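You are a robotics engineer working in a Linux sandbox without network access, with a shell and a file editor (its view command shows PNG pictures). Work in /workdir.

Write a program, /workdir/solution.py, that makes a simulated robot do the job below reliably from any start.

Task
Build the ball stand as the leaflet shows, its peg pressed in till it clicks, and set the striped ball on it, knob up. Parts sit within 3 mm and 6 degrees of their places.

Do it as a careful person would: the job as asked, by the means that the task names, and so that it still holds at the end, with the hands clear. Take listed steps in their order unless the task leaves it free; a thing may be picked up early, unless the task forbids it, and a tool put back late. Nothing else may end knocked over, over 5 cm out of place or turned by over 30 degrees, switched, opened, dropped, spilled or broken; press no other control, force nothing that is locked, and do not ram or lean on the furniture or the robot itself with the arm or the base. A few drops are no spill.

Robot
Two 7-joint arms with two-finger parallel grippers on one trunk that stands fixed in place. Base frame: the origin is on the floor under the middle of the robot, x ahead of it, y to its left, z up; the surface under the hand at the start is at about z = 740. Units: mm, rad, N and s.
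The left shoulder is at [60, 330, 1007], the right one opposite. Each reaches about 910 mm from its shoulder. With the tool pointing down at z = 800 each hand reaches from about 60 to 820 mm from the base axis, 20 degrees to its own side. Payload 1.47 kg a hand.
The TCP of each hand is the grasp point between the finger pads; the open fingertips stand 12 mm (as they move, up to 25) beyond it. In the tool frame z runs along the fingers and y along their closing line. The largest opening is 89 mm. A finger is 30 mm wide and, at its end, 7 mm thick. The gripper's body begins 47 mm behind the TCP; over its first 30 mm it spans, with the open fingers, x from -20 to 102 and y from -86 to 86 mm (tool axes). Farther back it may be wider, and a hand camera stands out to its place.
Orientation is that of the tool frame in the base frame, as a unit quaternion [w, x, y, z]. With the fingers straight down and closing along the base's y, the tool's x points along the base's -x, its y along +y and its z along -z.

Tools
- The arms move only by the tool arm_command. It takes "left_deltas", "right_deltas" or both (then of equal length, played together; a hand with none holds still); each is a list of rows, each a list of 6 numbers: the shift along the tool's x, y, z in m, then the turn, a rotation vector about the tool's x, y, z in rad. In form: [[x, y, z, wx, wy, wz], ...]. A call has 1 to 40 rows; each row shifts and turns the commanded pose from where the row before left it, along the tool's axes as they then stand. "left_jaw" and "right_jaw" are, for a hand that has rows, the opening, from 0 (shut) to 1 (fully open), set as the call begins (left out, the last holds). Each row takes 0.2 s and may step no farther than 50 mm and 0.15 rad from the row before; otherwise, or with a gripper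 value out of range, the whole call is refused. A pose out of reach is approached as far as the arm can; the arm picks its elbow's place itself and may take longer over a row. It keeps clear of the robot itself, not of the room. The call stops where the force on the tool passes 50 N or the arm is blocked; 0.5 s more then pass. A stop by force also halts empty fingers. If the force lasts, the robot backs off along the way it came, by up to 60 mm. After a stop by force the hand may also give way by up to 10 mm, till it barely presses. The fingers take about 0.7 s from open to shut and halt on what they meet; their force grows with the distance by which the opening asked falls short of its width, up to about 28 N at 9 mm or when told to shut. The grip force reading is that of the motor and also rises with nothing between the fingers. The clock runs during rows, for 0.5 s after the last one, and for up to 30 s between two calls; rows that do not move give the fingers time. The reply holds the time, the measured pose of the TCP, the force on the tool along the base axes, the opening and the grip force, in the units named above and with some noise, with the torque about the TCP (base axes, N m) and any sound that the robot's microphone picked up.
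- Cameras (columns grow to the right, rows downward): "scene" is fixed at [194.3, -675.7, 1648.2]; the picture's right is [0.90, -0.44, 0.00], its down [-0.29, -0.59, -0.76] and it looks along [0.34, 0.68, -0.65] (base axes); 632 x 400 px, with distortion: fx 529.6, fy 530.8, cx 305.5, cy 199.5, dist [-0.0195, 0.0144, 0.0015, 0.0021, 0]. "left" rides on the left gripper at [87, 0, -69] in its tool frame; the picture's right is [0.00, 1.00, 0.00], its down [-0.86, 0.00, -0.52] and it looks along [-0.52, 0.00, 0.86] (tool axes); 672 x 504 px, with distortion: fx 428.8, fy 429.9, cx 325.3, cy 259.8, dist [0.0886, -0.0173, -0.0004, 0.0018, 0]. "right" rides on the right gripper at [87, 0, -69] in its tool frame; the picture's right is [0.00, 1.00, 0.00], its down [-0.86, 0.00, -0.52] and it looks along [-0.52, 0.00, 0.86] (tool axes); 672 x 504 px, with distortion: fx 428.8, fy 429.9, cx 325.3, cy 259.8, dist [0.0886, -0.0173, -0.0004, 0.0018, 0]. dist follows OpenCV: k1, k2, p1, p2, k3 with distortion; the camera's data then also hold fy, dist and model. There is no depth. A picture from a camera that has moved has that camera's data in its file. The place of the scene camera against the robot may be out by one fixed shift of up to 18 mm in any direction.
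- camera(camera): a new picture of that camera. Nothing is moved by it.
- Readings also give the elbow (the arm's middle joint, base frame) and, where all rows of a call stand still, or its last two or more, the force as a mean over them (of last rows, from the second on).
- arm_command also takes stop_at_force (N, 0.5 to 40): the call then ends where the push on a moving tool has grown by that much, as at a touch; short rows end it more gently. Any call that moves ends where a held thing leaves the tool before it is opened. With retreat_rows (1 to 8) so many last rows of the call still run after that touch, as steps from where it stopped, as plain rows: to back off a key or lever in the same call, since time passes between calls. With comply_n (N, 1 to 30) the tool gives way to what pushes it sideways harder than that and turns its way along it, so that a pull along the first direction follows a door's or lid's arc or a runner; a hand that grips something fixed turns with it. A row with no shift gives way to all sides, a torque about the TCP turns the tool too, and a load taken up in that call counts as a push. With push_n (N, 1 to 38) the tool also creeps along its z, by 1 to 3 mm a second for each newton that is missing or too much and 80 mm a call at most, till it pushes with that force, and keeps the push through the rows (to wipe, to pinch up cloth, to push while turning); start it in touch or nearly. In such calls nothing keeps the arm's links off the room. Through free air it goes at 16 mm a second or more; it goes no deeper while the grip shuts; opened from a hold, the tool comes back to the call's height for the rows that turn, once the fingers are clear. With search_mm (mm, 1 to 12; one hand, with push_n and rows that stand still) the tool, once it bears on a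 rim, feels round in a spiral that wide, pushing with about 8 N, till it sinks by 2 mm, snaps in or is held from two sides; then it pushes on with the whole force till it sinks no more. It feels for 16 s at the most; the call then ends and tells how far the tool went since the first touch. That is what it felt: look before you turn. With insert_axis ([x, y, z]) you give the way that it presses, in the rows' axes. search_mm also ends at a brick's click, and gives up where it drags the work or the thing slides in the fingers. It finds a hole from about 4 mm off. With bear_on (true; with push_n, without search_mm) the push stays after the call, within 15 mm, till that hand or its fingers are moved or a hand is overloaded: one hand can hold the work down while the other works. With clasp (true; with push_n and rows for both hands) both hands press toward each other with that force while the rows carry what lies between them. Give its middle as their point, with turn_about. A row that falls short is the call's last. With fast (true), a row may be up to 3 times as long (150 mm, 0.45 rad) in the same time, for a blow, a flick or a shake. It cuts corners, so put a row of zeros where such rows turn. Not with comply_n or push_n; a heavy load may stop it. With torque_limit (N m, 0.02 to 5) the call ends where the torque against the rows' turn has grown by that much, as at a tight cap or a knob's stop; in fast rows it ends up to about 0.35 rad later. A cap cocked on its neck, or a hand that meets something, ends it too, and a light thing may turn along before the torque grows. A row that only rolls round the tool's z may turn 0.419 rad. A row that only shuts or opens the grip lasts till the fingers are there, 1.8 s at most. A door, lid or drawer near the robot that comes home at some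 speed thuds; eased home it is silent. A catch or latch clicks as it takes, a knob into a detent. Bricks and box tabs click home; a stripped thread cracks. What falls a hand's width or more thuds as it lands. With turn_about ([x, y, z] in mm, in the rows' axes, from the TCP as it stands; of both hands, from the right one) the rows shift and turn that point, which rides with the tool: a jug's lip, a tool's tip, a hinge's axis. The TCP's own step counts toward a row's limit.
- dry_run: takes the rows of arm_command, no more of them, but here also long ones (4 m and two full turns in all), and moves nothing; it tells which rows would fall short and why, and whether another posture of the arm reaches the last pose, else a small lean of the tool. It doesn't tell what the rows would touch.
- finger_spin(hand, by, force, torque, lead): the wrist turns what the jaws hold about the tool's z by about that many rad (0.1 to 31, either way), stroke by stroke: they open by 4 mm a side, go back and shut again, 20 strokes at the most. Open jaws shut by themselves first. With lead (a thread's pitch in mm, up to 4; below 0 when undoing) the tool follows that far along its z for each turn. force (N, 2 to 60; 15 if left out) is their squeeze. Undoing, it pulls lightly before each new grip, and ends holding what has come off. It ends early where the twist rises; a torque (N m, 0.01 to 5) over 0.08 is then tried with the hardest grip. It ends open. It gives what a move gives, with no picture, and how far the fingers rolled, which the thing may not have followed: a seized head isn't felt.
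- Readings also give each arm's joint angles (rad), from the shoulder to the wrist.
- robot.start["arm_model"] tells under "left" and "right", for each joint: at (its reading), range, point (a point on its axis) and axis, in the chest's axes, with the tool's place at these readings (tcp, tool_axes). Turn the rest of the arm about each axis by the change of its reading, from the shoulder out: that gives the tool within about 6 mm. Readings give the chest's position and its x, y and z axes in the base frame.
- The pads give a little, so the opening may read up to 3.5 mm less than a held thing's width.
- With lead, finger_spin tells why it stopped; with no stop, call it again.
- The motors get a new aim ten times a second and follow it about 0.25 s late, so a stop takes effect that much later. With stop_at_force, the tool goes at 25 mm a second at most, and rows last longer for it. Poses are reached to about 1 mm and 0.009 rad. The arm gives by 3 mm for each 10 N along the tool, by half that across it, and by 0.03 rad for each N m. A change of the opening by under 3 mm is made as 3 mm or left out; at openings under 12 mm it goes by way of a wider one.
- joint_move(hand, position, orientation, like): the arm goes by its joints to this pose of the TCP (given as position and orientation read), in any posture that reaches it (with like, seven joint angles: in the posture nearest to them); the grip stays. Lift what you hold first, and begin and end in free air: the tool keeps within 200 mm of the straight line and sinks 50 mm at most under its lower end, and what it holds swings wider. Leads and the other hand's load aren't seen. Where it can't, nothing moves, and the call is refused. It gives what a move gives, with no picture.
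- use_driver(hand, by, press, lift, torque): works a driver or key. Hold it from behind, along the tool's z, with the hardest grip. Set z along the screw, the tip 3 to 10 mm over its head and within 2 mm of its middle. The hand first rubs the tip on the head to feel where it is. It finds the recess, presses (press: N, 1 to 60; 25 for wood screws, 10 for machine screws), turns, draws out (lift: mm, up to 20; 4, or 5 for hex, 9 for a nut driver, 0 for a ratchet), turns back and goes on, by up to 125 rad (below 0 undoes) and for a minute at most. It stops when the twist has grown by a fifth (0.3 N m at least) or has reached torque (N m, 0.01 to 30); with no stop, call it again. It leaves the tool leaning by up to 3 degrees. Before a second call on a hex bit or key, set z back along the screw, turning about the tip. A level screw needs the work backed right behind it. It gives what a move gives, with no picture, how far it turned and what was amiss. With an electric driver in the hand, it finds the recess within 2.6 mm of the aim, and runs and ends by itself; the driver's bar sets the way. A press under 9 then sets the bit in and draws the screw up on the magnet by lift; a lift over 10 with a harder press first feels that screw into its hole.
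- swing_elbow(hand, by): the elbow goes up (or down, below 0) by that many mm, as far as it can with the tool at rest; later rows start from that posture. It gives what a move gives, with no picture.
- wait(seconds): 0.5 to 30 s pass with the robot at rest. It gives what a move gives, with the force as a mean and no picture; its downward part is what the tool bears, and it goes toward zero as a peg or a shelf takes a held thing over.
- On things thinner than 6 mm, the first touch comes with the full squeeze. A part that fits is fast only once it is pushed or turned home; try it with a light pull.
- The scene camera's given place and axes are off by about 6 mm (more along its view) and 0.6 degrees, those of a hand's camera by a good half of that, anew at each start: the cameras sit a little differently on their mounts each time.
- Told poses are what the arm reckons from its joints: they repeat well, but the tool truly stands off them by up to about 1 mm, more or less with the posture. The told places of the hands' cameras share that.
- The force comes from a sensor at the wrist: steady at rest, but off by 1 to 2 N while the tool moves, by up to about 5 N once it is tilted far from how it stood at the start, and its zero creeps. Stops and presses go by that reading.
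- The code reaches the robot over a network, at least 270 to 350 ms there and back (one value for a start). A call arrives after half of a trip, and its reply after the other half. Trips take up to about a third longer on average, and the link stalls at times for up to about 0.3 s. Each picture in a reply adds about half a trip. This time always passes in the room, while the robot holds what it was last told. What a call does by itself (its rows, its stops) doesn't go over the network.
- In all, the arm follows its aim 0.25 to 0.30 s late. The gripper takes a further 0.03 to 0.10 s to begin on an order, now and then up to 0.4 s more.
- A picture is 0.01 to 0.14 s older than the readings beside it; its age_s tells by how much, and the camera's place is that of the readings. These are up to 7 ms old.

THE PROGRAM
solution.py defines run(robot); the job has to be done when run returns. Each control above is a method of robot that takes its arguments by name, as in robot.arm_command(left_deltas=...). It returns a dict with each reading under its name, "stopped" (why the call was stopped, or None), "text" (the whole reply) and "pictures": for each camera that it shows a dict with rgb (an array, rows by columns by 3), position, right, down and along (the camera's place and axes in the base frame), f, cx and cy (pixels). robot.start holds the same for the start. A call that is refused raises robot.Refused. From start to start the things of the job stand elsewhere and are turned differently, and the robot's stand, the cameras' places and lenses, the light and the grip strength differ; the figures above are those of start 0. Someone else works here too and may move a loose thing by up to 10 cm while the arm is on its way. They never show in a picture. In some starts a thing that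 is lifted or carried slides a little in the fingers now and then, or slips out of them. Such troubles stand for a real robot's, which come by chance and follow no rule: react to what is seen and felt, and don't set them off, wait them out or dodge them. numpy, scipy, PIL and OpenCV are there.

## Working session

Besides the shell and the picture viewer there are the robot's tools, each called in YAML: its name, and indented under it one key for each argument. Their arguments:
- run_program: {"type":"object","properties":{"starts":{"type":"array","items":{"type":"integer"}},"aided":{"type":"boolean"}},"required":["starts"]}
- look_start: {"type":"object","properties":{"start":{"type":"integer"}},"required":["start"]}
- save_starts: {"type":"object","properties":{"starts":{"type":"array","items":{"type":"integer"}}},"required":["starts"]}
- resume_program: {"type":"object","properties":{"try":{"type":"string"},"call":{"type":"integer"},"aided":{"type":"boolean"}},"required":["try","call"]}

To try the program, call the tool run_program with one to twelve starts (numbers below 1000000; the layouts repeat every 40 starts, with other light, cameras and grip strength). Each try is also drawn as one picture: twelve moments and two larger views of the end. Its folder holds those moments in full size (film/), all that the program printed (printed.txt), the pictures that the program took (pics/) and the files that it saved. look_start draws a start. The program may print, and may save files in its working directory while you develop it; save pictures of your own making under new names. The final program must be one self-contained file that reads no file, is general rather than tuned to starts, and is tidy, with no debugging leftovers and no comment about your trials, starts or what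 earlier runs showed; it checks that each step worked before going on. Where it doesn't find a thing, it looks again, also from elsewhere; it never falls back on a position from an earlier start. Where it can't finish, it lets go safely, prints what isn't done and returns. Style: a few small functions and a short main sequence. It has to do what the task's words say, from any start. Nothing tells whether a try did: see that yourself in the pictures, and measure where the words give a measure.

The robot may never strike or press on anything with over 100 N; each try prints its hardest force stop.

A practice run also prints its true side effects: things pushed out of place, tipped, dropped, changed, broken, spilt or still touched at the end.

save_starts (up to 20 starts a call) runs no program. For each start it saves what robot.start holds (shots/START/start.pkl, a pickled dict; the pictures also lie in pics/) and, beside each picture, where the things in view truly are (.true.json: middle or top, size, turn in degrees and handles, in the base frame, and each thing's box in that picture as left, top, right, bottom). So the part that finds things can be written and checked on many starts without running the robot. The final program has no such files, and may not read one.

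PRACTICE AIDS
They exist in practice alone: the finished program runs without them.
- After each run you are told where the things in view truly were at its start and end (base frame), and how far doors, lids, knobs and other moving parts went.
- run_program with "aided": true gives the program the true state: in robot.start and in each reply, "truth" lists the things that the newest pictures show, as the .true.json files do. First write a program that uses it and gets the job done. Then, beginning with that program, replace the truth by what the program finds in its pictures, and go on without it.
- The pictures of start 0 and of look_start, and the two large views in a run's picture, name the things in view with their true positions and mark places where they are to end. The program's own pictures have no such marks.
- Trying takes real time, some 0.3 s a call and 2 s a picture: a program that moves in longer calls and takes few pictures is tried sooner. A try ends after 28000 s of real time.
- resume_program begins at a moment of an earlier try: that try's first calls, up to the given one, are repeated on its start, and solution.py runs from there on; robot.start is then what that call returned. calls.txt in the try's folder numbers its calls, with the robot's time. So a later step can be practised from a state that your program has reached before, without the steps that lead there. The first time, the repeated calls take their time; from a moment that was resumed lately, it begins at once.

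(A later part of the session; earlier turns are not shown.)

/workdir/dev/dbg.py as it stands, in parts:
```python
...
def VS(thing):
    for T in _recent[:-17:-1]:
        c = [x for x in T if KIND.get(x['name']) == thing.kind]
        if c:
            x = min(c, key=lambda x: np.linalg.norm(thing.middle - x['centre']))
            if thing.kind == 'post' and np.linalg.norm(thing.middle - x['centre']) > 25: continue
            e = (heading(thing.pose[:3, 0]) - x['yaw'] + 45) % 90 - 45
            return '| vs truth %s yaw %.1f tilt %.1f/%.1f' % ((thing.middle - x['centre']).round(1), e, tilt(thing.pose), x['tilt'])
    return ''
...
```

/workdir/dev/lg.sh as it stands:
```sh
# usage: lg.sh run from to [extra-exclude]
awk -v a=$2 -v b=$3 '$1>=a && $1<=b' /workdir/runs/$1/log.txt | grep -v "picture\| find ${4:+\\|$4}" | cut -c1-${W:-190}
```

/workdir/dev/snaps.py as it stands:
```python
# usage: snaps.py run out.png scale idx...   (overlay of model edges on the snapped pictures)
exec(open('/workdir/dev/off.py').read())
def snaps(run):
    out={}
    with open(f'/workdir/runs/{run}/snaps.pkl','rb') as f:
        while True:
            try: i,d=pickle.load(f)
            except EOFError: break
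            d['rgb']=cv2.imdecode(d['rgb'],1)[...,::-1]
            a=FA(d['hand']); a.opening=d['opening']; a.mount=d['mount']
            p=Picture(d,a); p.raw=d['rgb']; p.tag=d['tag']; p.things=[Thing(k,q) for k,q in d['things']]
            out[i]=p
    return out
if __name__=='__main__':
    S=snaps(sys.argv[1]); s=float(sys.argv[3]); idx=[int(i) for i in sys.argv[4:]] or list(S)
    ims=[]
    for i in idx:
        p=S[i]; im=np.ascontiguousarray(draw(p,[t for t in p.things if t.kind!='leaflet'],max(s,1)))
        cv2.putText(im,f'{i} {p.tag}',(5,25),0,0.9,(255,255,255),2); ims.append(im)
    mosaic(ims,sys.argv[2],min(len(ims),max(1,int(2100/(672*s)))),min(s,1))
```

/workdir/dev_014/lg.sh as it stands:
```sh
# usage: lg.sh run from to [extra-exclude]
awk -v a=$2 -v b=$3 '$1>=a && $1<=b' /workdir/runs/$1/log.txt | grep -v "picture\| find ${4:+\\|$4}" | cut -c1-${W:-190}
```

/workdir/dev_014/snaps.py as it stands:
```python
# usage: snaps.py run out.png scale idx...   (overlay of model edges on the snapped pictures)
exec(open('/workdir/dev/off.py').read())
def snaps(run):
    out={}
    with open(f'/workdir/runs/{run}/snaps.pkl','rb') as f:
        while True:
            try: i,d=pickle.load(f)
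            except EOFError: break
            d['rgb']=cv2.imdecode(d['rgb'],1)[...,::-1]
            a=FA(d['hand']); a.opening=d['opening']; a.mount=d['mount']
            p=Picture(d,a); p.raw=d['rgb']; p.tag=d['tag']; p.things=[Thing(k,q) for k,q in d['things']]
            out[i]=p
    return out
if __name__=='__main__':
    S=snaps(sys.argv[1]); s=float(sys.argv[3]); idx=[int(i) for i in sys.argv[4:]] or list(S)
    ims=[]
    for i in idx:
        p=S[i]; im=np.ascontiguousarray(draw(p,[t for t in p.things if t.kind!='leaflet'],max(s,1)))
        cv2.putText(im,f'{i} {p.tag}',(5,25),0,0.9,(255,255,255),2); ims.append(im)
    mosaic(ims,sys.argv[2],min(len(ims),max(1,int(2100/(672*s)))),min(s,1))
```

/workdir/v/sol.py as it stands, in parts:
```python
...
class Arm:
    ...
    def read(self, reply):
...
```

```bash
cd /workdir; for r in 0 20 2 18; do echo == $r; grep "MOVE\|TROUBLE\|THING.*new\|SEAT.* [1-9] " runs/015_start$r/log.txt | uniq -f1 | awk '/MOVE/{f=1} f' | grep -v "no grasp" | sed 's/cost [0-9.]* //; s/vs truth//; s/ lean / L/g; s/tilt /T/g; s/  */ /g' | cut -c1-112 | head -${N:-46}; done
```

```text
== 0
 370 MOVE lower rail left final [615. 133. 740.] T0 L10 -> [ 380. -220. 740.] T0 L10
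 407 TROUBLE test drop of the lower rail
 598 THING lower rail [606.89 131.7 740.01] yaw 19.5 T0.0 new | [-1.1 0.7 0. ] yaw 0.5 T0.0/0.0
 598 MOVE lower rail left final [607. 132. 740.] T0 L0 -> [ 380. -220. 740.] T0 L0
 657 MOVE cross rail left final [486. 150. 740.] T0 L0 -> [ 381. -220. 740.] T0 L0
 679 TROUBLE test drop of the cross rail
 843 THING cross rail [485.12 156.59 740. ] yaw 78.0 T0.0 new | [-0.9 0.6 0. ] yaw -0.0 T0.0/0.0
 843 MOVE cross rail left final [485. 157. 740.] T0 L0 -> [ 380. -221. 740.] T0 L0
 933 MOVE peg right final [816. -27. 748.] T90 L60 -> [ 382. -221. 754.] T0 L30
 966 TROUBLE test drop of the peg
1127 THING peg [ 773.97 -108.9 748. ] yaw 70.4 T90.0 new | [-0.7 -0. 0. ] yaw -10.6 T90.0/91.0
1129 MOVE peg right final [ 774. -109. 748.] T90 L50 -> [ 380. -221. 754.] T0 L40
1226 SEAT peg 1 1.69 [-0.95 0.02 -1.42 -0.11 -0.17 0.04]
1267 MOVE post left final [592. 198. 740.] T0 L0 -> [ 419. -183. 740.] T0 L0
1289 TROUBLE test drop of the post
1422 THING post [543.22 192.71 749.01] yaw 49.1 T90.0 new | [-1.3 0.3 0. ] yaw 41.1 T90.0/90.0
1422 MOVE post left final [641. 214. 740.] T0 L0 -> [ 418. -183. 740.] T0 L0
1465 TROUBLE test drop of the post
1615 THING post [638.66 213.25 740.01] yaw 70.6 T0.0 new | [-0.3 1.2 0. ] yaw 0.6 T0.0/0.0
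1615 MOVE post left final [437. 300. 740.] T0 L10 -> [ 418. -183. 740.] T0 L10
1696 MOVE post left final [508. 322. 740.] T0 L10 -> [ 342. -260. 740.] T0 L10
1761 MOVE post left final [639. 213. 740.] T0 L10 -> [ 342. -184. 740.] T0 L10
1833 SEAT post 1 18.11 [ 2.75 0.13 -17.9 0.04 -0.09 -0.14]
1857 SEAT post 2 -5.26 [-0.13 -0. 5.29 0.08 0.49 -0.04]
1884 SEAT post 3 16.55 [ 7.05 0.23 -15.65 -0.06 0.96 -0.09]
1905 SEAT post 4 -3.05 [-0.7 0.19 3.02 0.23 -0.23 -0.1 ]
1910 TROUBLE the post has slid in the fingers
2062 THING post [637.88 215.15 749. ] yaw 59.4 T90.0 new | [-0.6 0.5 0. ] yaw -14.6 T90.0/90.0
2062 MOVE post left stop [543. 193. 749.] T90 L40 -> [440. 20. 740.] T0 L50
2129 MOVE post left final [440. 20. 740.] T0 L10 -> [ 341. -178. 740.] T0 L10
2198 SEAT post 1 18.86 [ 3.93 0.49 -18.49 0. -0.21 0.29]
2217 SEAT post 2 -3.14 [-1.2 0.67 3.14 0.11 -0.24 0.04]
2234 SEAT post 3 18.88 [ 3.8 -0.23 -18.67 0.13 -0.24 0.22]
2256 SEAT post 4 -3.4 [-0.06 1.08 3.42 0.07 -0.33 0.08]
2273 SEAT post 5 18.62 [ 3.35 -0.84 -18.33 0.07 -0.19 -0.01]
2290 SEAT post 6 -2.88 [-1.96 -0.85 2.92 0.12 -0.17 0.35]
2309 SEAT post 7 19.96 [ 4.73 -0.24 -19.77 -0.03 -0.23 0.04]
2310 TROUBLE the post does not go into its place
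2450 MOVE post right final [ 344. -254. 743.] T0 L10 -> [ 343. -254. 740.] T0 L10
2520 SEAT post 1 0.28 [ 0.74 0.27 -0.43 0.21 -0.14 0.07]
2530 MOVE post left final [442. 20. 740.] T0 L10 -> [ 349. -177. 740.] T0 L10
2588 MOVE post left stop [638. 215. 749.] T90 L30 -> [440. 20. 740.] T0 L60
2638 MOVE post right final [441. 19. 740.] T0 L10 -> [ 422. -257. 740.] T0 L10
2697 SEAT post 1 0.31 [ 0.25 -0.01 -0.36 -0.2 0.04 -0.1 ]
2716 MOVE top ring right final [676. -30. 740.] T0 L0 -> [ 386. -217. 814.] T0 L0
2744 TROUBLE test drop of the top ring
== 20
 371 MOVE lower rail left final [592. 86. 740.] T0 L0 -> [380. -70. 740.] T0 L0
 407 TROUBLE test drop of the lower rail
 594 THING lower rail [588.37 85.98 740.01] yaw 29.4 T0.0 new | [ 0.4 -1. 0. ] yaw 0.4 T0.0/0.0
 595 MOVE lower rail left final [588. 86. 740.] T0 L0 -> [380. -70. 740.] T0 L0
 656 MOVE cross rail left final [675. 357. 740.] T0 L0 -> [380. -71. 740.] T0 L0
 677 TROUBLE test drop of the cross rail
 832 THING cross rail [674.9 359.96 740. ] yaw 123.2 T0.0 new | [-0.1 -0. 0. ] yaw 0.2 T0.0/0.0
 833 MOVE cross rail left final [675. 360. 740.] T0 L0 -> [380. -71. 740.] T0 L0
 917 MOVE peg right final [553. -26. 748.] T90 L50 -> [381. -72. 754.] T0 L40
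 952 TROUBLE test drop of the peg
1110 THING peg [438.12 -74.54 748. ] yaw -158.4 T90.0 new | [-0. -0.1 0. ] yaw -3.4 T90.0/91.0
1112 MOVE peg left final [438. -75. 748.] T90 L50 -> [381. -72. 754.] T0 L40
1241 MOVE post left final [686. 183. 740.] T0 L0 -> [ 343. -111. 740.] T0 L0
1268 TROUBLE test drop of the post
1404 THING post [681.94 184.42 740. ] yaw -101.6 T0.0 new | [-0.1 -0.6 0. ] yaw -0.6 T0.0/0.0
1404 MOVE post left final [559. 239. 740.] T0 L0 -> [ 343. -112. 740.] T0 L0
1446 TROUBLE test drop of the post
1592 THING post [557.07 238.38 740.01] yaw -96.9 T0.0 new | [ 0.1 -0.6 0. ] yaw -0.9 T0.0/0.0
1594 MOVE post left final [548. 200. 740.] T0 L20 -> [ 343. -111. 740.] T0 L20
1675 MOVE post right final [435. 71. 740.] T0 L10 -> [420. -33. 740.] T0 L10
1742 SEAT post 1 0.33 [-0.42 -0.25 -0.26 -0.11 -0.11 -0. ]
1753 MOVE post left final [682. 185. 740.] T0 L10 -> [343. -34. 740.] T0 L10
1821 SEAT post 1 20.75 [ 3.63 0.52 -20.43 -0.21 0.19 -0.19]
1839 SEAT post 2 -0.26 [ 0.09 -0.06 0.45 -0.06 -0.01 0.01]
1851 MOVE post left final [557. 238. 740.] T0 L10 -> [ 422. -110. 740.] T0 L10
1917 MOVE top ring right final [ 777. -190. 740.] T0 L0 -> [384. -74. 814.] T0 L0
1946 TROUBLE test drop of the top ring
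2066 THING top ring [ 772.7 -189.27 740. ] yaw 48.8 T0.0 new | [ 0.7 -1.3 -0. ] yaw -0.2 T0.0/0.0
2066 MOVE top ring right final [ 773. -189. 740.] T0 L0 -> [384. -74. 814.] T0 L0
2150 MOVE ball right final [ 643. -100. 788.] T0 L0 -> [385. -73. 856.] T0 L0
2176 TROUBLE test drop of the ball
2300 THING ball [ 639.8 -102.29 788.25] yaw -0.0 T2.4 new | [ 1.1 -0.7 0.3] yaw -18.0 T2.4/2.0
2300 MOVE ball right final [ 640. -102. 788.] T2 L2 -> [384. -74. 856.] T0 L0
== 2
 500 MOVE lower rail left final [560. -72. 740.] T0 L0 -> [400. 120. 740.] T0 L0
 578 MOVE cross rail right final [445. -88. 740.] T0 L0 -> [400. 121. 740.] T0 L0
 626 MOVE peg right final [ 405. -154. 748.] T90 L50 -> [400. 122. 754.] T0 L40
 648 TROUBLE the peg slipped out of the fingers
 758 THING peg [ 395.48 -171.59 748. ] yaw -69.5 T90.0 new | [-0.9 0.4 0. ] yaw 35.5 T90.0/91.0
 783 MOVE peg left stop [ 395. -172. 748.] T90 L0 -> [392. -48. 748.] T90 L0
 865 MOVE peg left final [390. -50. 748.] T90 L50 -> [400. 122. 754.] T0 L40
 946 SEAT peg 1 -0.07 [ 0.18 0.09 -0.07 -0.17 0.2 0.24]
1000 MOVE post left final [657. 106. 740.] T0 L0 -> [363. 84. 740.] T0 L0
1072 MOVE post left final [539. 34. 740.] T0 L0 -> [440. 161. 740.] T0 L0
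1148 MOVE post left final [475. -23. 740.] T0 L0 -> [440. 85. 740.] T0 L0
1175 TROUBLE the post slipped out of the fingers
1300 THING post [525.87 56.02 749.01] yaw -57.6 T90.0 new | [-8.6 -5.5 0. ] yaw 0.4 T90.0/90.0
1300 MOVE post left final [618. 35. 740.] T0 L0 -> [440. 86. 740.] T0 L0
1385 MOVE post left stop [526. 56. 749.] T90 L50 -> [470. -50. 740.] T0 L40
1445 SEAT post 1 6.44 [-4.62 0.21 -4.53 0.2 0.2 0.25]
1458 SEAT post 2 1.42 [-1.46 0.11 -1.41 0.11 -0.23 0.18]
1462 TROUBLE the post is not where it should be
1611 THING post [443.47 -58.51 749. ] yaw -31.1 T90.0 new | [-6.2 -8.5 0. ] yaw -0.1 T90.0/90.0
1612 MOVE post left stop [443. -59. 749.] T90 L30 -> [470. -50. 740.] T0 L60
1659 TROUBLE the post slipped out of the fingers
1800 THING post [ 691.32 -168.51 749. ] yaw -93.3 T90.0 new | [-0.6 -0.1 0. ] yaw -0.3 T90.0/90.0
1801 MOVE post left stop [ 691. -169. 749.] T90 L50 -> [470. -50. 740.] T0 L40
1881 MOVE post left final [470. -50. 740.] T0 L0 -> [364. 161. 740.] T0 L0
1936 MOVE ball right stop [ 811. -189. 788.] T31 L24 -> [ 575. -415. 796.] T0 L30
2002 MOVE top ring right final [ 810. -189. 740.] T0 L10 -> [403. 122. 814.] T0 L10
2073 MOVE ball right final [ 575. -415. 796.] T1 L1 -> [402. 123. 856.] T0 L0
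2099 TROUBLE the ball slipped out of the fingers
2217 THING ball [ 467.18 -103.01 788.44] yaw 6.4 T47.6 new | [0.7 0.1 0.4] yaw -1.6 T47.6/48.0
2217 MOVE ball left final [ 467. -103. 788.] T48 L28 -> [403. 123. 856.] T0 L20
== 18
 373 MOVE lower rail left final [623. 31. 740.] T0 L0 -> [400. 30. 740.] T0 L0
 410 TROUBLE the lower rail slipped out of the fingers
 586 THING lower rail [478.66 31.79 740.01] yaw 103.8 T0.0 new | [ 0.7 -0.2 0. ] yaw -0.2 T0.0/0.0
 586 MOVE lower rail left final [479. 32. 740.] T0 L0 -> [400. 30. 740.] T0 L0
 644 MOVE cross rail left final [500. 223. 740.] T0 L0 -> [401. 30. 740.] T0 L0
 690 MOVE peg right final [759. -16. 748.] T90 L50 -> [402. 31. 754.] T0 L40
 712 TROUBLE the peg slipped out of the fingers
 847 THING peg [561.92 16.26 748.01] yaw -171.0 T90.0 new | [1. 0.3 0. ] yaw 7.0 T90.0/91.0
 855 MOVE peg left stop [562. 16. 748.] T90 L0 -> [540. 47. 748.] T90 L0
 939 MOVE peg right final [540. 45. 748.] T90 L50 -> [402. 30. 754.] T0 L40
 973 TROUBLE the peg slipped out of the fingers
1128 THING peg [449.2 152.19 748. ] yaw 100.1 T90.0 new | [ 1.2 -0.6 0. ] yaw 3.1 T90.0/91.0
1129 MOVE peg right final [449. 152. 748.] T90 L50 -> [402. 30. 754.] T0 L40
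1220 SEAT peg 1 -1.02 [ 0.83 0.33 0.63 -0.18 0.2 -0.06]
1264 MOVE post left final [645. 331. 740.] T0 L0 -> [438. 70. 740.] T0 L0
1323 MOVE post left final [553. 221. 740.] T0 L0 -> [361. -6. 740.] T0 L0
1384 MOVE post left final [544. 134. 740.] T0 L0 -> [361. 70. 740.] T0 L0
1441 MOVE post left final [704. 209. 740.] T0 L10 -> [440. -6. 740.] T0 L10
1515 SEAT post 1 -2.53 [-0.29 -0.3 2.51 0.21 -0.26 0.01]
1533 SEAT post 2 -2.51 [-0.79 0.17 2.58 0.08 -0.22 -0.1 ]
1557 SEAT post 3 -2.61 [ 0.68 0.42 2.59 0.07 -0.23 -0.17]
1564 TROUBLE the post has slid in the fingers
1877 THING lower rail [671.85 167.37 740. ] yaw 144.4 T0.0 new | [ 0.9 -0.6 0. ] yaw 0.4 T0.0/0.0
1877 THING cross rail [671.69 167.21 740. ] yaw 54.3 T0.0 new | [ 0.7 -0.8 0. ] yaw 0.3 T0.0/0.0
1877 THING post [627.76 198.98 740. ] yaw -34.9 T0.0 new | [ 0.8 -0. 0. ] yaw 1.1 T0.0/0.0
1877 THING post [715.82 136.24 740. ] yaw -35.3 T0.0 new | [ 0.8 -0.8 0. ] yaw -0.3 T0.0/0.0
1877 THING post [640.27 124.23 740. ] yaw -125.5 T0.0 new | [1.3 0.2 0. ] yaw 0.5 T0.0/0.0
1881 MOVE top ring left final [ 656. -151. 740.] T0 L20 -> [672. 167. 814.] T0 L20
1965 MOVE ball right final [870. -47. 790.] T1 L41 -> [672. 168. 856.] T0 L40
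```

```bash
cd /workdir; W=150 sh dev/lg.sh 015_start0 1761 1860 "'lower rail', " | sed 's/stopped in row/row/; s/(left hand)//; s/  */ /g'; echo;  W=150 sh dev/lg.sh 015_start18 1462 1516 "'lower rail', " | sed 's/stopped in row/row/; s/(left hand)//; s/  */ /g'
```

```text
1761 MOVE post left final cost 0.5 [639. 213. 740.] tilt 0 lean 10 -> [ 342. -184. 740.] tilt 0 lean 10
1765 call l 1089.0 [631.4 198.5 892.9] err [-0.3 -2. 0.6 0.2 0.1 0. ] F [-0.2, -0.3, -0.7] open 33.7 0.0 
1766 track ['post'] 0.9 [ 0.11 -0.23 0. 0. 0. -0.01] | vs truth [-0.1 1.3 0. ] yaw 0.6 tilt 0.0/0.0
1769 call l 1092.2 [634.3 204. 858.9] err [-0.3 -1.2 0.2 0.1 0.3 0. ] F [0.0, -0.3, -0.6] open 33.7 0.0 8 
1771 track ['post'] 0.87 [ 0.04 0.01 -0. 0. 0. -0.03] | vs truth [-0.1 1.3 0. ] yaw 0.6 tilt 0.0/0.0
1774 call l 1095.5 [637.5 210.3 821.1] err [ 0.1 -0.3 -0.3 0.1 0.3 0. ] F [0.2, -0.3, -0.8] open 33.7 0.0 8 
1775 call l 1096.9 [637. 211.5 814.4] err [-0.2 -1.2 0.4 0.1 0.3 0. ] F [0.3, -0.1, -0.7] open 33.7 0.0 8 
1776 track ['post'] 0.83 [-0.45 0.01 -0. 0. 0. -0.07] | vs truth [-0.3 0.9 0. ] yaw 0.5 tilt 0.0/0.0
1779 call l 1099.6 [637.4 211.4 815.1] err [ 0. -0.5 -0.1 0.2 0.1 0.2] F [0.1, -0.6, -0.8] open 18.1 27.9 
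1781 track ['post'] 0.6 [ 0.21 -0.57 0. -0. 0. -0. ] | vs truth [-0.5 0.2 0. ] yaw 0.5 tilt 0.2/1.0
1781 hold [-0.33 0.57 0.2 -0. -0.09 -0. ]
1783 call l 1101.6 [636.6 211.3 845.5] err [-0.4 -0.7 -0.5 0.1 0.1 0. ] F [0.0, -0.1, -1.0] open 18.1 28.0 
1790 call l 1107.3 [ 338.8 -179.8 884.6] err [-2.7 -0.2 -0.9 -0.1 0.1 0.2] F [-0.1, -0.1, -0.7] open 18.1 27.7 
1792 adopt post 0.55 0.63 5.27 [-0.36 0.01 -3.44 0. -2.33 0. ]
1792 held 0.63 | vs truth [-1.3 1.7 -3.1] yaw 0.9 tilt 2.3/1.0
1794 track ['cross rail'] 0.92 [ 0.36 0.01 -0. -0. -0. 0.04] | vs truth [1.2 0.1 0.1] yaw 0.1 tilt 0.0/0.0
1799 call l 1111.6 [ 343.7 -184.2 852.9] err [-0. -0.3 -0.3 -0.1 0.2 0.1] F [0.1, -0.3, -1.0] open 18.1 27.5 15 
1800 adopt post 0.53 0.56 0.59 [-0.53 0.01 0.16 0. 0.51 0. ]
1800 held 0.53 | vs truth [-1.7 1.4 -3.4] yaw 0.8 tilt 0.3/2.0
1801 track ['cross rail'] 0.96 [ 0.02 -0.02 -0. 0. -0. 0.11] | vs truth [1.3 0.1 0.1] yaw 0.1 tilt 0.0/0.0
1805 call l 1114.7 [ 343.6 -185.5 849.1] err [ 0.7 0.6 -0.4 -0.3 -0.1 -0. ] F [-0.1, -0.3, -1.0] open 18.1 27.2 
1806 call l 1116.0 [ 343.2 -184.1 845. ] err [-0.6 -0.1 0.1 -0.3 -0.1 -0.2] F [0.0, -0.2, -0.5] open 18.1 27.6 
1810 call l 1118.5 [ 343.3 -185.4 837. ] err [ 4.7 0.8 -31.7 -0.3 -0.1 -0.2] F [-0.2, -0.2, -0.9] open 18.1 27.9 10 row 8 (left ha
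1815 call l 1122.4 [ 343.3 -183.8 815.4] err [ 0.7 -0.4 -10.4 -0.3 -0. -0.1] F [-0.1, -0.4, -0.8] open 18.1 27.6 10 row 15 (left h
1815 SEAT post 0 -3.25 [-1.16 -0.36 3.12 -0.27 -0.02 -0.15]
1817 call l 1123.7 [ 343.3 -183.1 850.1] err [-0.6 -0.5 0.5 -0. -0.1 -0. ] F [0.1, -0.4, -1.1] open 18.1 27.2 
1818 call l 1125.0 [ 343.9 -184.7 853.1] err [ 0.4 -0.2 -0.4 -0.3 -0.1 -0.2] F [0.0, -0.1, -1.0] open 18.1 28.1 15 
1820 adopt post 0.39 0.5 2.57 [-1.74 0.03 -1.87 0. 0.11 0. ]
1820 held 0.5 | vs truth [-3.1 2.3 -5.7] yaw 0.3 tilt 0.4/2.0
1822 track ['cross rail'] 0.97 [-0.5 -0.08 0. -0. 0. -0.15] | vs truth [0.4 0.6 0.1] yaw 0.0 tilt 0.0/0.0
1825 call l 1128.1 [ 345.5 -185.3 850.2] err [-0.2 0.4 0.3 -0.3 -0.2 -0.3] F [0.0, -0.3, -1.0] open 18.1 27.8 
1826 call l 1129.4 [ 345.7 -185. 846.9] err [-0.2 0.1 0.1 -0.3 -0.2 -0.3] F [0.1, -0.1, -1.0] open 18.1 27.6 
1829 call l 1132.0 [ 346.1 -185.8 838.9] err [ 5. 0.3 -31.6 0.1 0. -0.1] F [-0.2, 0.0, 0.2] open 18.1 27.8 10 row 9 (left hand
1833 call l 1133.8 [ 346. -185.4 838.6] err [ 4.6 0.1 -31.4 0. -0.1 -0.1] F [-0.2, 0.1, -1.0] open 18.1 27.9 10 row 5 (left han
1833 SEAT post 1 18.11 [ 2.75 0.13 -17.9 0.04 -0.09 -0.14]
1835 call l 1135.1 [ 345.5 -184.4 852.3] err [-1.1 -0.4 0. -0. 0. -0. ] F [-0.1, 0.1, -0.8] open 18.1 28.0 
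1836 call l 1136.4 [ 346.3 -184.7 854.9] err [ 0.1 -0.6 -0.4 -0.1 -0. -0.1] F [0.0, -0.1, -1.1] open 18.1 28.1 15 
1838 adopt post 0.46 0.46 0.2 [-0.03 0.01 0.14 0. 0.11 0. ]
1838 held 0.46 | vs truth [-2.4 3.2 -5.3] yaw 0.1 tilt 0.1/2.0
1839 track ['cross rail'] 0.94 [ 0.05 -0.07 0. -0. -0. -0.04] | vs truth [0.4 0.4 0.1] yaw -0.0 tilt 0.0/0.0
1842 call l 1139.6 [ 345.2 -184.1 850.3] err [-0.3 -0.4 -0. 0.1 -0.1 -0.2] F [-0.1, -0.2, -1.0] open 18.1 28.0 
1843 call l 1140.8 [ 345.4 -184.2 847.2] err [-0.1 -0.4 -0.4 -0. -0.1 -0.2] F [0.4, -0.3, -0.9] open 18.1 28.1 
1847 call l 1143.5 [ 344.5 -184.4 836.6] err [ 3.4 0.3 -29.2 -0. -0.1 -0.2] F [0.3, -0.3, -0.9] open 18.1 28.0 10 row 9 (left han
1849 call l 1145.3 [ 345.2 -185.3 836.6] err [ 4.6 0.5 -29.6 -0. -0.1 -0.2] F [0.1, -0.2, -1.2] open 18.1 28.2 10 row 4 (left han
1857 call l 1149.8 [ 346.3 -185.7 815.2] err [ 2.9 -0. -16.4 0.1 0.5 -0. ] F [0.1, -0.2, 0.2] open 18.1 27.7 22 row 19 (left han
1857 SEAT post 2 -5.26 [-0.13 -0. 5.29 0.08 0.49 -0.04]
1859 call l 1151.1 [ 346.3 -184. 852.6] err [-1.2 -1.2 -0.3 -0. -0.4 -0.2] F [0.0, -0.4, -1.3] open 18.1 27.4 
1860 call l 1152.4 [ 345.7 -184.7 854.4] err [-0.5 -0.3 -0. 0.1 0.1 -0.2] F [0.1, -0.6, -1.3] open 18.1 27.5 15 

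1467 call l 897.7 [437.2 -6.4 882. ] err [-1. 2.2 1.3 0.3 -0.1 -0.3] F [0.0, 0.4, -0.6] open 18.0 27.4 
1469 adopt post 0.6 0.66 3.7 [-0.78 -0.01 -2.69 -0. -1.13 -0. ]
1469 held 0.66 | vs truth [-0.3 0.6 -2.3] yaw -0.4 tilt 1.0/0.0
1470 track ['cross rail'] 0.96 [-0.1 0.15 0. 0. -0. 0.17] | vs truth [ 0.6 -0.3 -0.1] yaw 0.4 tilt 0.0/0.0
1477 call l 901.8 [441.3 -6.8 851. ] err [-0. -0.6 0.2 0.5 -0.1 -0.1] F [0.2, 0.1, -0.5] open 18.0 28.2 15 
1479 adopt post 0.68 0.68 0.8 [0.22 0.01 0.59 0. 0.21 0. ]
1479 held 0.68 | vs truth [-0.4 1.2 -3.2] yaw 0.6 tilt 0.6/1.0
1480 track ['cross rail'] 0.96 [-0.18 -0.18 -0. 0. -0. -0.13] | vs truth [ 1. -0.1 -0.1] yaw 0.3 tilt 0.0/0.0
1483 call l 904.9 [441.5 -7. 847.1] err [ 0.1 -0.2 0. 0.5 -0. -0.2] F [0.1, 0.3, -0.4] open 18.0 28.2 
1485 call l 906.1 [441.8 -6.9 843.6] err [ 0.3 -0.5 0. 0.5 -0. -0.2] F [0.2, 0.3, -0.4] open 18.0 28.2 
1489 call l 908.3 [441.7 -7.1 836.9] err [ 5.8 -0.3 -32.8 0.5 -0. -0.2] F [-0.1, 0.5, -0.3] open 18.0 28.0 10 row 7 : 
1493 call l 910.0 [442.1 -7.3 836.9] err [ 6.3 -0.4 -33.4 0.5 -0. -0.2] F [-0.1, 0.2, -0.3] open 18.0 27.7 10 row 4 : 
1493 SEAT post 0 19.82 [ 3.98 -0.43 -19.43 0.5 -0.01 -0.18]
1495 call l 911.3 [441.5 -6.6 848.8] err [-1. -0.1 0.1 0. 0. 0. ] F [0.3, 0.5, -0.5] open 18.0 27.8 
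1497 call l 912.5 [440.5 -7. 850.6] err [-0.7 0.5 0.4 0.5 -0. -0.2] F [0.2, 0.2, -0.7] open 18.0 27.9 15 
1498 adopt post 0.67 0.66 0.91 [-0.38 0.01 -0.66 0. -0.16 -0. ]
1498 held 0.67 | vs truth [-0.1 1.3 -2.4] yaw -0.4 tilt 0.6/1.0
1499 track ['cross rail'] 0.95 [-0.09 0.04 -0. 0. -0. 0.06] | vs truth [ 1.5 -0.4 -0.1] yaw 0.5 tilt 0.0/0.0
1502 call l 915.4 [441.9 -6.9 847.4] err [-0.2 -0.2 -0.3 0.2 -0.3 0. ] F [0.1, 0.2, -0.3] open 18.0 27.6 
1504 call l 916.6 [442.1 -7.2 843.6] err [ 0.1 -0.2 0. 0.2 -0.3 0. ] F [-0.1, 0.1, -0.4] open 18.0 27.9 
1508 call l 919.0 [442.1 -8. 836.3] err [ 6. 0.4 -32.1 0.2 -0.3 0. ] F [0.1, 0.2, -0.4] open 18.0 28.3 10 row 8 : t
1515 call l 922.8 [442.2 -7.1 814.6] err [ 2.1 -0.3 -12.1 0.2 -0.3 0. ] F [-0.1, 0.5, 0.3] open 18.0 27.5 10 row 15 : 
1515 SEAT post 1 -2.53 [-0.29 -0.3 2.51 0.21 -0.26 0.01]
```

```bash
cd /workdir; awk '$1>=1774 && $1<=1803' runs/015_start0/log.txt | grep picture; cat dev/z.py; python - <<'E'
import sys
sys.argv=['x']
__name__='x'
exec(open('/workdir/dev/snaps.py').read())
S=snaps('015_start0')
for i in S:
    if 130<i<175 and S[i].tag!='survey': print(i,S[i].tag,end='; ')
E
```

```text
1776 picture 156
1781 picture 157
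1792 picture 158
1800 picture 159
import sys; A=sys.argv[1:]
exec(open('/workdir/dev/snaps.py').read().replace("__name__=='__main__'","0"))
# z.py run  idx,u,v,half ...
S=snaps(A[0]); ims=[]
for a in A[1:]:
    i,u,v,h=map(int,a.split(',')); p=S[i]; s=250/h
    im=draw(p,[t for t in p.things if t.kind!='leaflet'],s); im=np.pad(im,((600,600),(600,600),(0,0)))
    u,v=int(u*s)+600,int(v*s)+600; ims.append(np.ascontiguousarray(im[v-250:v+250,u-250:u+250]))
mosaic(ims,'/workdir/v/m.png',min(4,len(ims)),1)bash:  4294 Killed                     python - <<'E'
import sys
sys.argv=['x']
__name__='x'
exec(open('/workdir/dev/snaps.py').read())
S=snaps('015_start0')
for i in S:
    if 130<i<175 and S[i].tag!='survey': print(i,S[i].tag,end='; ')
E
```

```bash
cd /workdir; python - <<'E'
p='dev/snaps.py'; s=open(p).read()
s=s.replace("def snaps(run):","def snaps(run,want=None):").replace("            d['rgb']=cv2.imdecode","            if want is not None and not (want(i,d) if callable(want) else i in want): continue\n            d['rgb']=cv2.imdecode")
s=s.replace("S=snaps(sys.argv[1]); s=float(sys.argv[3]); idx=[int(i) for i in sys.argv[4:]] or list(S)","idx=[int(i) for i in sys.argv[4:]]; S=snaps(sys.argv[1],idx); s=float(sys.argv[3])")
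open(p,'w').write(s)
p='dev/z.py'; s=open(p).read()
s=s.replace("S=snaps(A[0]);","S=snaps(A[0],[int(a.split(',')[0]) for a in A[1:]]);")
open(p,'w').write(s)
E
du -sh runs/*/ | sort -h | tail -4; df -h . | tail -1; python dev/z.py 015_start0 156,326,370,110 157,326,370,110 158,326,370,110 159,326,370,110
```

```text
244M	runs/015_start0/
255M	runs/015_start18/
305M	runs/014_start2/
1.6G	runs/015_start5/
/dev/vda        252G  5.9G   76G   8% /
```

View /workdir/v/m.png

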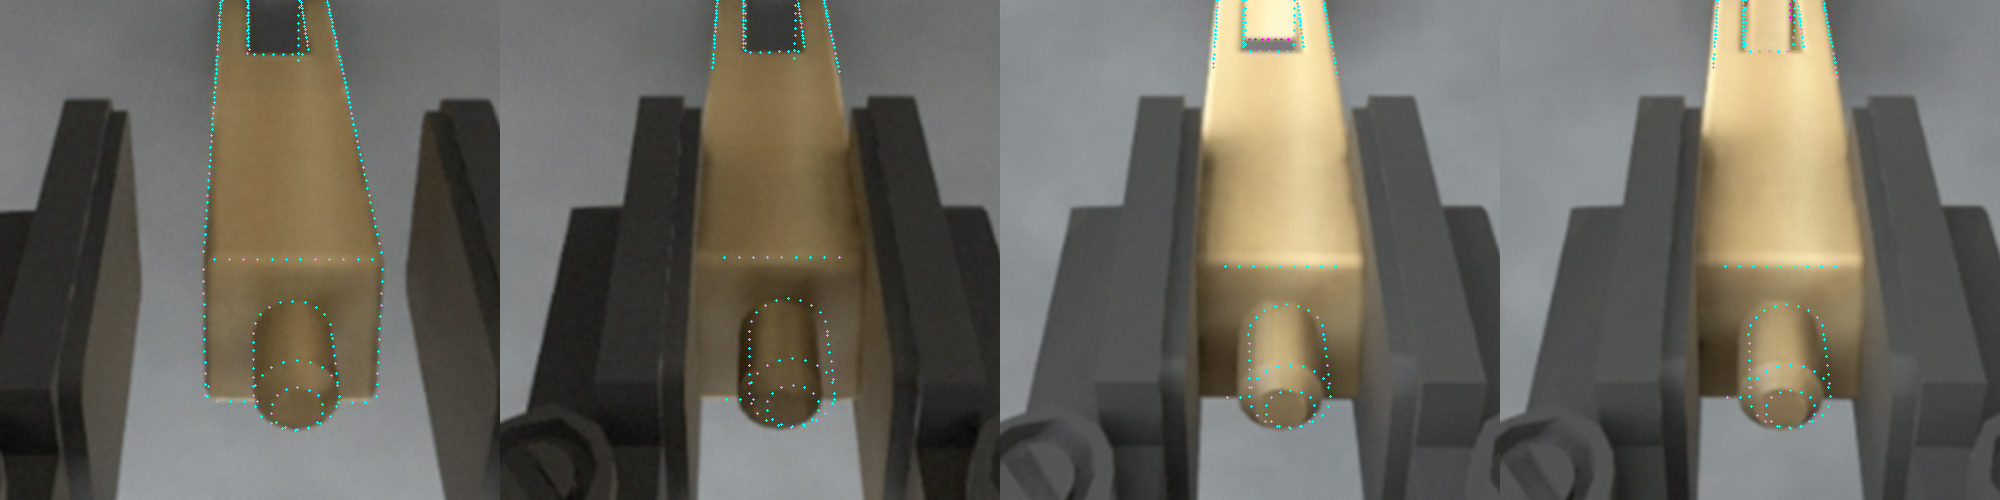

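```bash
cd /workdir; for r in 0 2 18 20 13; do echo == $r; grep -v "picture\|  call\|'lower rail', 'cross rail'\]" runs/015_start$r/log.txt | grep -B6 "SEAT peg 0 *-\?[0-9]" | grep -v "still\|THING" | tail -7 | sed 's/  */ /g; s/vs truth//' | cut -c1-120; done;  W=130 sh dev/lg.sh 015_start13 1130 1180 "  call" | sed 's/  */ /g; s/vs truth//'
```

```text
== 0
1190 adopt peg 0.71 0.76 9.67 [-6.52 -0.01 2.02 -0. -4.65 -0. ]
1190 held 0.76 |  [ 4.1 -4.9 3.2] yaw -3.0 tilt 4.4/1.0
1190 track ['cross rail'] 0.92 [-0.27 -0. 0. 0. -0. 0.01] |  [-0.5 -0.2 0. ] yaw 0.0 tilt 0.0/0.0
1196 adopt peg 0.56 0.49 9.54 [-5.88 0. 2.53 0. -5.2 -0. ]
1196 held 0.56 |  [ 4.4 -5. 3.3] yaw -3.3 tilt 0.5/6.0
1197 track ['cross rail'] 0.86 [0.05 0.02 0. 0. 0. 0.02] |  [-0.5 -0. 0. ] yaw 0.0 tilt 0.0/0.0
1207 SEAT peg 0 13.18 [ -7.46 -0.45 -10.87 0.6 0.06 -0.11]
== 2
 906 adopt peg 0.59 0.63 3.28 [-0.77 0.01 -0.34 0. -3.98 -0. ]
 906 held 0.59 |  [ 0. -1.5 0.6] yaw -44.8 tilt 0.3/2.0
 907 track ['cross rail'] 0.8 [ 0.05 -0.03 -0. -0. -0. 0.01] |  [-0.2 -1.2 -0. ] yaw 0.2 tilt 0.0/0.0
 915 adopt peg 0.6 0.65 2.4 [-0.74 0.01 -0.29 0. -2.63 -0. ]
 915 held 0.65 |  [-1.4 -3. 0. ] yaw -44.7 tilt 2.8/2.0
 915 track ['cross rail'] 0.8 [-0.02 -0.08 -0. -0. 0. 0.06] |  [-0.3 -1.4 -0. ] yaw 0.3 tilt 0.0/0.0
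 928 SEAT peg 0 7.1 [-4.73 -0.81 -5.3 -0.29 0.02 0.34]
== 18
1186 adopt peg 0.69 0.74 2.79 [-1.34 0. -0.45 0. -2.25 -0. ]
1186 held 0.74 |  [ 2.2 -1.1 -0.8] yaw 9.9 tilt 2.5/1.0
1186 track ['cross rail'] 0.95 [ 0.67 0.04 -0. 0. -0. -0.01] |  [-0. 1.1 -0. ] yaw -0.3 tilt 0.0/0.0
1193 adopt peg 0.7 0.7 0.18 [ 0.08 0. 0.01 0. 0.15 -0. ]
1193 held 0.7 |  [ 2.4 -0.9 -0.8] yaw 9.8 tilt 0.4/1.0
1193 track ['cross rail'] 0.95 [-0.03 0.08 -0. -0. 0. -0.07] |  [ 0.5 0.9 -0. ] yaw -0.3 tilt 0.0/0.0
1204 SEAT peg 0 6.77 [-4.32 -0.07 -5.22 -0.25 0.13 0.04]
== 20
1176 adopt peg 0.76 0.78 0.52 [ 0.25 -0. -0.02 -0. -1.22 0. ]
1176 held 0.76 |  [0.8 0.6 0.8] yaw -8.9 tilt 0.3/1.0
1176 track ['cross rail'] 0.82 [ 0.06 0.02 0. -0. -0. 0.01] |  [ 0.1 -0.3 0. ] yaw -0.4 tilt 0.0/0.0
1183 adopt peg 0.74 0.67 3.13 [ 2.45 0. 0.7 0. 0.96 -0. ]
1183 held 0.74 |  [0.9 0.3 0.2] yaw -8.9 tilt 0.2/1.0
1183 track ['cross rail'] 0.75 [ 0.03 -0.05 0.01 -0. -0. -0.08] |  [0.3 0. 0. ] yaw -0.5 tilt 0.0/0.0
1194 SEAT peg 0 0.52 [-0.31 -0.65 -0.42 0.15 0.19 0.1 ]
== 13
 500 adopt peg 0.72 0.75 2.07 [-0.98 -0. -0.24 -0. -1.72 0. ]
 500 held 0.72 |  [-0.1 0.1 0.7] yaw -0.3 tilt 0.2/0.0
 501 track ['cross rail'] 0.97 [ 0.29 0.05 0. 0. 0. -0.05] |  [-0.8 -0.2 -0. ] yaw 0.4 tilt 0.0/0.0
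 507 adopt peg 0.76 0.78 1.7 [-0.56 -0. -0.2 -0. -1.81 0. ]
 507 held 0.76 |  [-0. -0.6 -0.1] yaw -0.3 tilt 0.2/0.0
 508 track ['cross rail'] 0.93 [ 0. 0.03 -0. -0. -0. -0.02] |  [-0.7 -0.4 -0. ] yaw 0.5 tilt 0.0/0.0
 516 SEAT peg 0 -0.85 [ 0.58 0.46 0.63 -0.29 -0.18 -0.1 ]
1135 hold [ 0.15 -0. 0.49 0. 0.11 -0. ]
1148 adopt ball 0.29 0.47 4.66 [ 0.53 -0. 4.58 -0. 0.06 0. ]
1148 held 0.47 |  [-4.2 2.2 3.5] yaw -15.8 tilt 60.0/58.0
1155 adopt ball 0.4 0.39 1.18 [-0.12 0. -1.16 0. 0.01 -0. ]
1155 held 0.4 |  [-3.9 1.8 3.2] yaw -15.4 tilt 59.9/58.0
1169 SEAT ball 0 3.96 [-3.24 0.01 -2.29 0.19 0.09 -0.09]
1175 adopt ball 0.45 0.44 3.31 [ 0.52 0. -2.9 0. -0.43 -0. ]
1175 held 0.45 |  [-4.7 2.2 3.6] yaw -15.4 tilt 59.9/59.0
```

```bash
cd /workdir; cat > dev/held.py <<'E'
import re,sys,glob,numpy as np
def vec(s): return np.array([float(x) for x in s.split()])
rows=[]
for f in sorted(sum((glob.glob(f'/workdir/runs/{g}/log.txt') for g in sys.argv[1:]),[])):
    first=False; last=None
    for l in open(f):
        if ' hold ' in l[:11]: first=True; g=last
        m=re.search(r"track \['([a-z ]+)'\] ([\d.]+).*vs truth \[(.*?)\].*tilt ([\d.]+)/([\d.]+)",l)
        if m: last=m
        if ' adopt ' in l[:12]: ad=re.search(r'adopt ([a-z ]+?) ([\d.]+) ([\d.]+) ([\d.]+) \[(.*?)\]',l)
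        if ' held ' in l[:11] and first:
            first=False; m=re.search(r'vs truth \[(.*?)\] yaw (\S+) tilt ([\d.]+)/([\d.]+)',l)
            if not m: continue
            e=vec(m[1]); b,a,d=map(float,ad.groups()[1:4]); took=a>b+0.04 and d>1.5
            rows.append((ad[1],np.linalg.norm(e),took))
            if np.linalg.norm(e)>2.2 or took or b<0.55: print(f.split('/')[3],l[:4],ad[1],'grip',g[2],'|',b,a,d,'TOOK' if took else '',vec(ad[5]).round(1),'err',e,m[3],m[4])
for k in sorted({r[0] for r in rows}): print(k,len([r for r in rows if r[0]==k]),np.median([r[1] for r in rows if r[0]==k]).round(1))
E
python dev/held.py '014*' '015_start0' '015_start2*' '015_start1*' | sed 's/  */ /g'
```

```text
014_start13 868 top ring grip 0.52 | 0.42 0.91 1.56 TOOK [-0.1 -0.6 0.2 0.3 -0.4 -0.6] err [-1.2 0.5 0.3] 0.2 0.0
014_start16 625 lower rail grip 0.77 | 0.73 0.87 1.89 TOOK [-0.4 0. 0.4 -0. 1. -0. ] err [-0.3 -0.8 1. ] 1.2 0.0
014_start16 1147 ball grip 0.81 | 0.37 0.78 4.98 TOOK [ 3.4 0. 1.9 0. -1.2 0. ] err [ 0.7 -0.6 0.1] 1.3 2.0
014_start2 546 lower rail grip 0.81 | 0.45 0.8 5.56 TOOK [ 0.5 0. -2. -0. -2.6 -0. ] err [-0.2 -0.7 -0.5] 2.6 2.0
014_start3 632 peg grip 0.58 | 0.72 0.81 2.04 TOOK [-2. -0. 0. -0. 2.5 -0. ] err [ 1.6 -1. 0.6] 2.8 1.0
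014_start3 862 post grip 0.76 | 0.81 0.82 0.94 [ 0.2 -0. -0.5 0. 0.4 0. ] err [ 1.4 2.1 -0. ] 0.1 0.0
014_start3 1151 top ring grip 0.54 | 0.54 0.77 1.34 [-0. 0.5 0.6 -0.2 -0.5 -0.2] err [ 0.8 -0.1 -0.2] 0.4 0.0
015_start0 1190 peg grip 0.68 | 0.71 0.76 9.67 TOOK [-6.5 -0. 2. -0. -4.6 -0. ] err [ 4.1 -4.9 3.2] 4.4 1.0
015_start0 1792 post grip 0.6 | 0.55 0.63 5.27 TOOK [-0.4 0. -3.4 0. -2.3 0. ] err [-1.3 1.7 -3.1] 2.3 1.0
015_start0 2159 post grip 0.66 | 0.55 0.64 4.68 TOOK [ 0.6 -0. -3.2 0. 1.8 -0. ] err [-1.7 1.3 -3.6] 1.8 0.0
015_start0 2488 post grip 0.55 | 0.53 0.69 5.42 TOOK [ 3.6 0. -2.4 0. 0.8 -0. ] err [-2. -0.9 -0.1] 0.9 0.0
015_start0 2905 post grip 0.43 | 0.45 0.54 3.54 TOOK [ 1.5 0. -2. 0. 1. -0. ] err [-1.6 0. 0.1] 0.9 1.0
015_start13 1148 ball grip 0.81 | 0.29 0.47 4.66 TOOK [ 0.5 -0. 4.6 -0. 0.1 0. ] err [-4.2 2.2 3.5] 60.0 58.0
015_start13 1314 ball grip 0.66 | 0.69 0.7 0.87 [-0.1 0. 0.3 0. -0.5 -0. ] err [ 0. 2.1 -0.7] 0.1 5.0
015_start18 911 peg grip 0.58 | 0.31 0.67 2.66 TOOK [ 0.7 0. -2.3 0. 0.7 0. ] err [ 1.4 1.9 -2. ] 90.8 90.0
015_start18 1186 peg grip 0.62 | 0.69 0.74 2.79 TOOK [-1.3 0. -0.4 0. -2.2 -0. ] err [ 2.2 -1.1 -0.8] 2.5 1.0
015_start18 1294 post grip 0.68 | 0.61 0.65 2.89 [ 0.5 0. -1.8 0. 1.2 0. ] err [-0.9 -1.6 -1.8] 0.9 1.0
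015_start18 1410 post grip 0.65 | 0.58 0.62 3.9 [ 0.6 -0. -2.3 -0. 1.6 0. ] err [-0.7 1.1 -2.2] 1.3 1.0
015_start18 1469 post grip 0.66 | 0.6 0.66 3.7 TOOK [-0.8 -0. -2.7 -0. -1.1 -0. ] err [-0.3 0.6 -2.3] 1.0 0.0
015_start18 1997 ball grip 0.81 | 0.83 0.85 0.25 [ 0. -0. -0.1 -0. 0.2 -0. ] err [1.3 1.8 0.6] 0.1 0.0
015_start2 838 peg grip 0.52 | 0.55 0.62 3.13 TOOK [ 1.4 0. -2.1 0. 1.2 0. ] err [ 2.1 1. -2. ] 91.2 91.0
015_start2 1345 post grip 0.72 | 0.5 0.7 3.84 TOOK [-0.5 0. -3.3 0. -0.9 -0. ] err [-1.1 0.7 -1.1] 1.1 0.0
015_start2 1416 post grip 0.7 | 0.59 0.68 1.09 [ 0. 0.9 -0.4 -0.1 -0. 0. ] err [-0.3 -0.3 10.4] 0.2 180.0
015_start2 1856 post grip 0.81 | 0.15 0.6 31.49 TOOK [ 0. 31. 4.5 14.5 -0. -0. ] err [-0.6 -1.9 0.5] 14.5 15.0
015_start2 1973 ball grip 0.67 | 0.6 0.72 1.55 TOOK [-0.4 -0. -0.4 -0. 1.2 -0. ] err [-0.2 1.3 -0.3] 1.2 1.0
015_start2 2039 top ring grip 0.85 | 0.5 0.85 4.94 TOOK [-0.3 -0.2 0.1 -1.4 0.4 -3.7] err [-1.3 -0.4 -0.3] 1.1 1.0
015_start20 2352 ball grip 0.79 | 0.73 0.74 0.11 [-0. 0. 0.1 0. -0. -0. ] err [ 2.6 -0.6 0.7] 0.3 0.0
ball 16 0.9
cross rail 11 0.9
lower rail 12 0.9
peg 15 1.4
post 48 1.1
top ring 11 1.1
```

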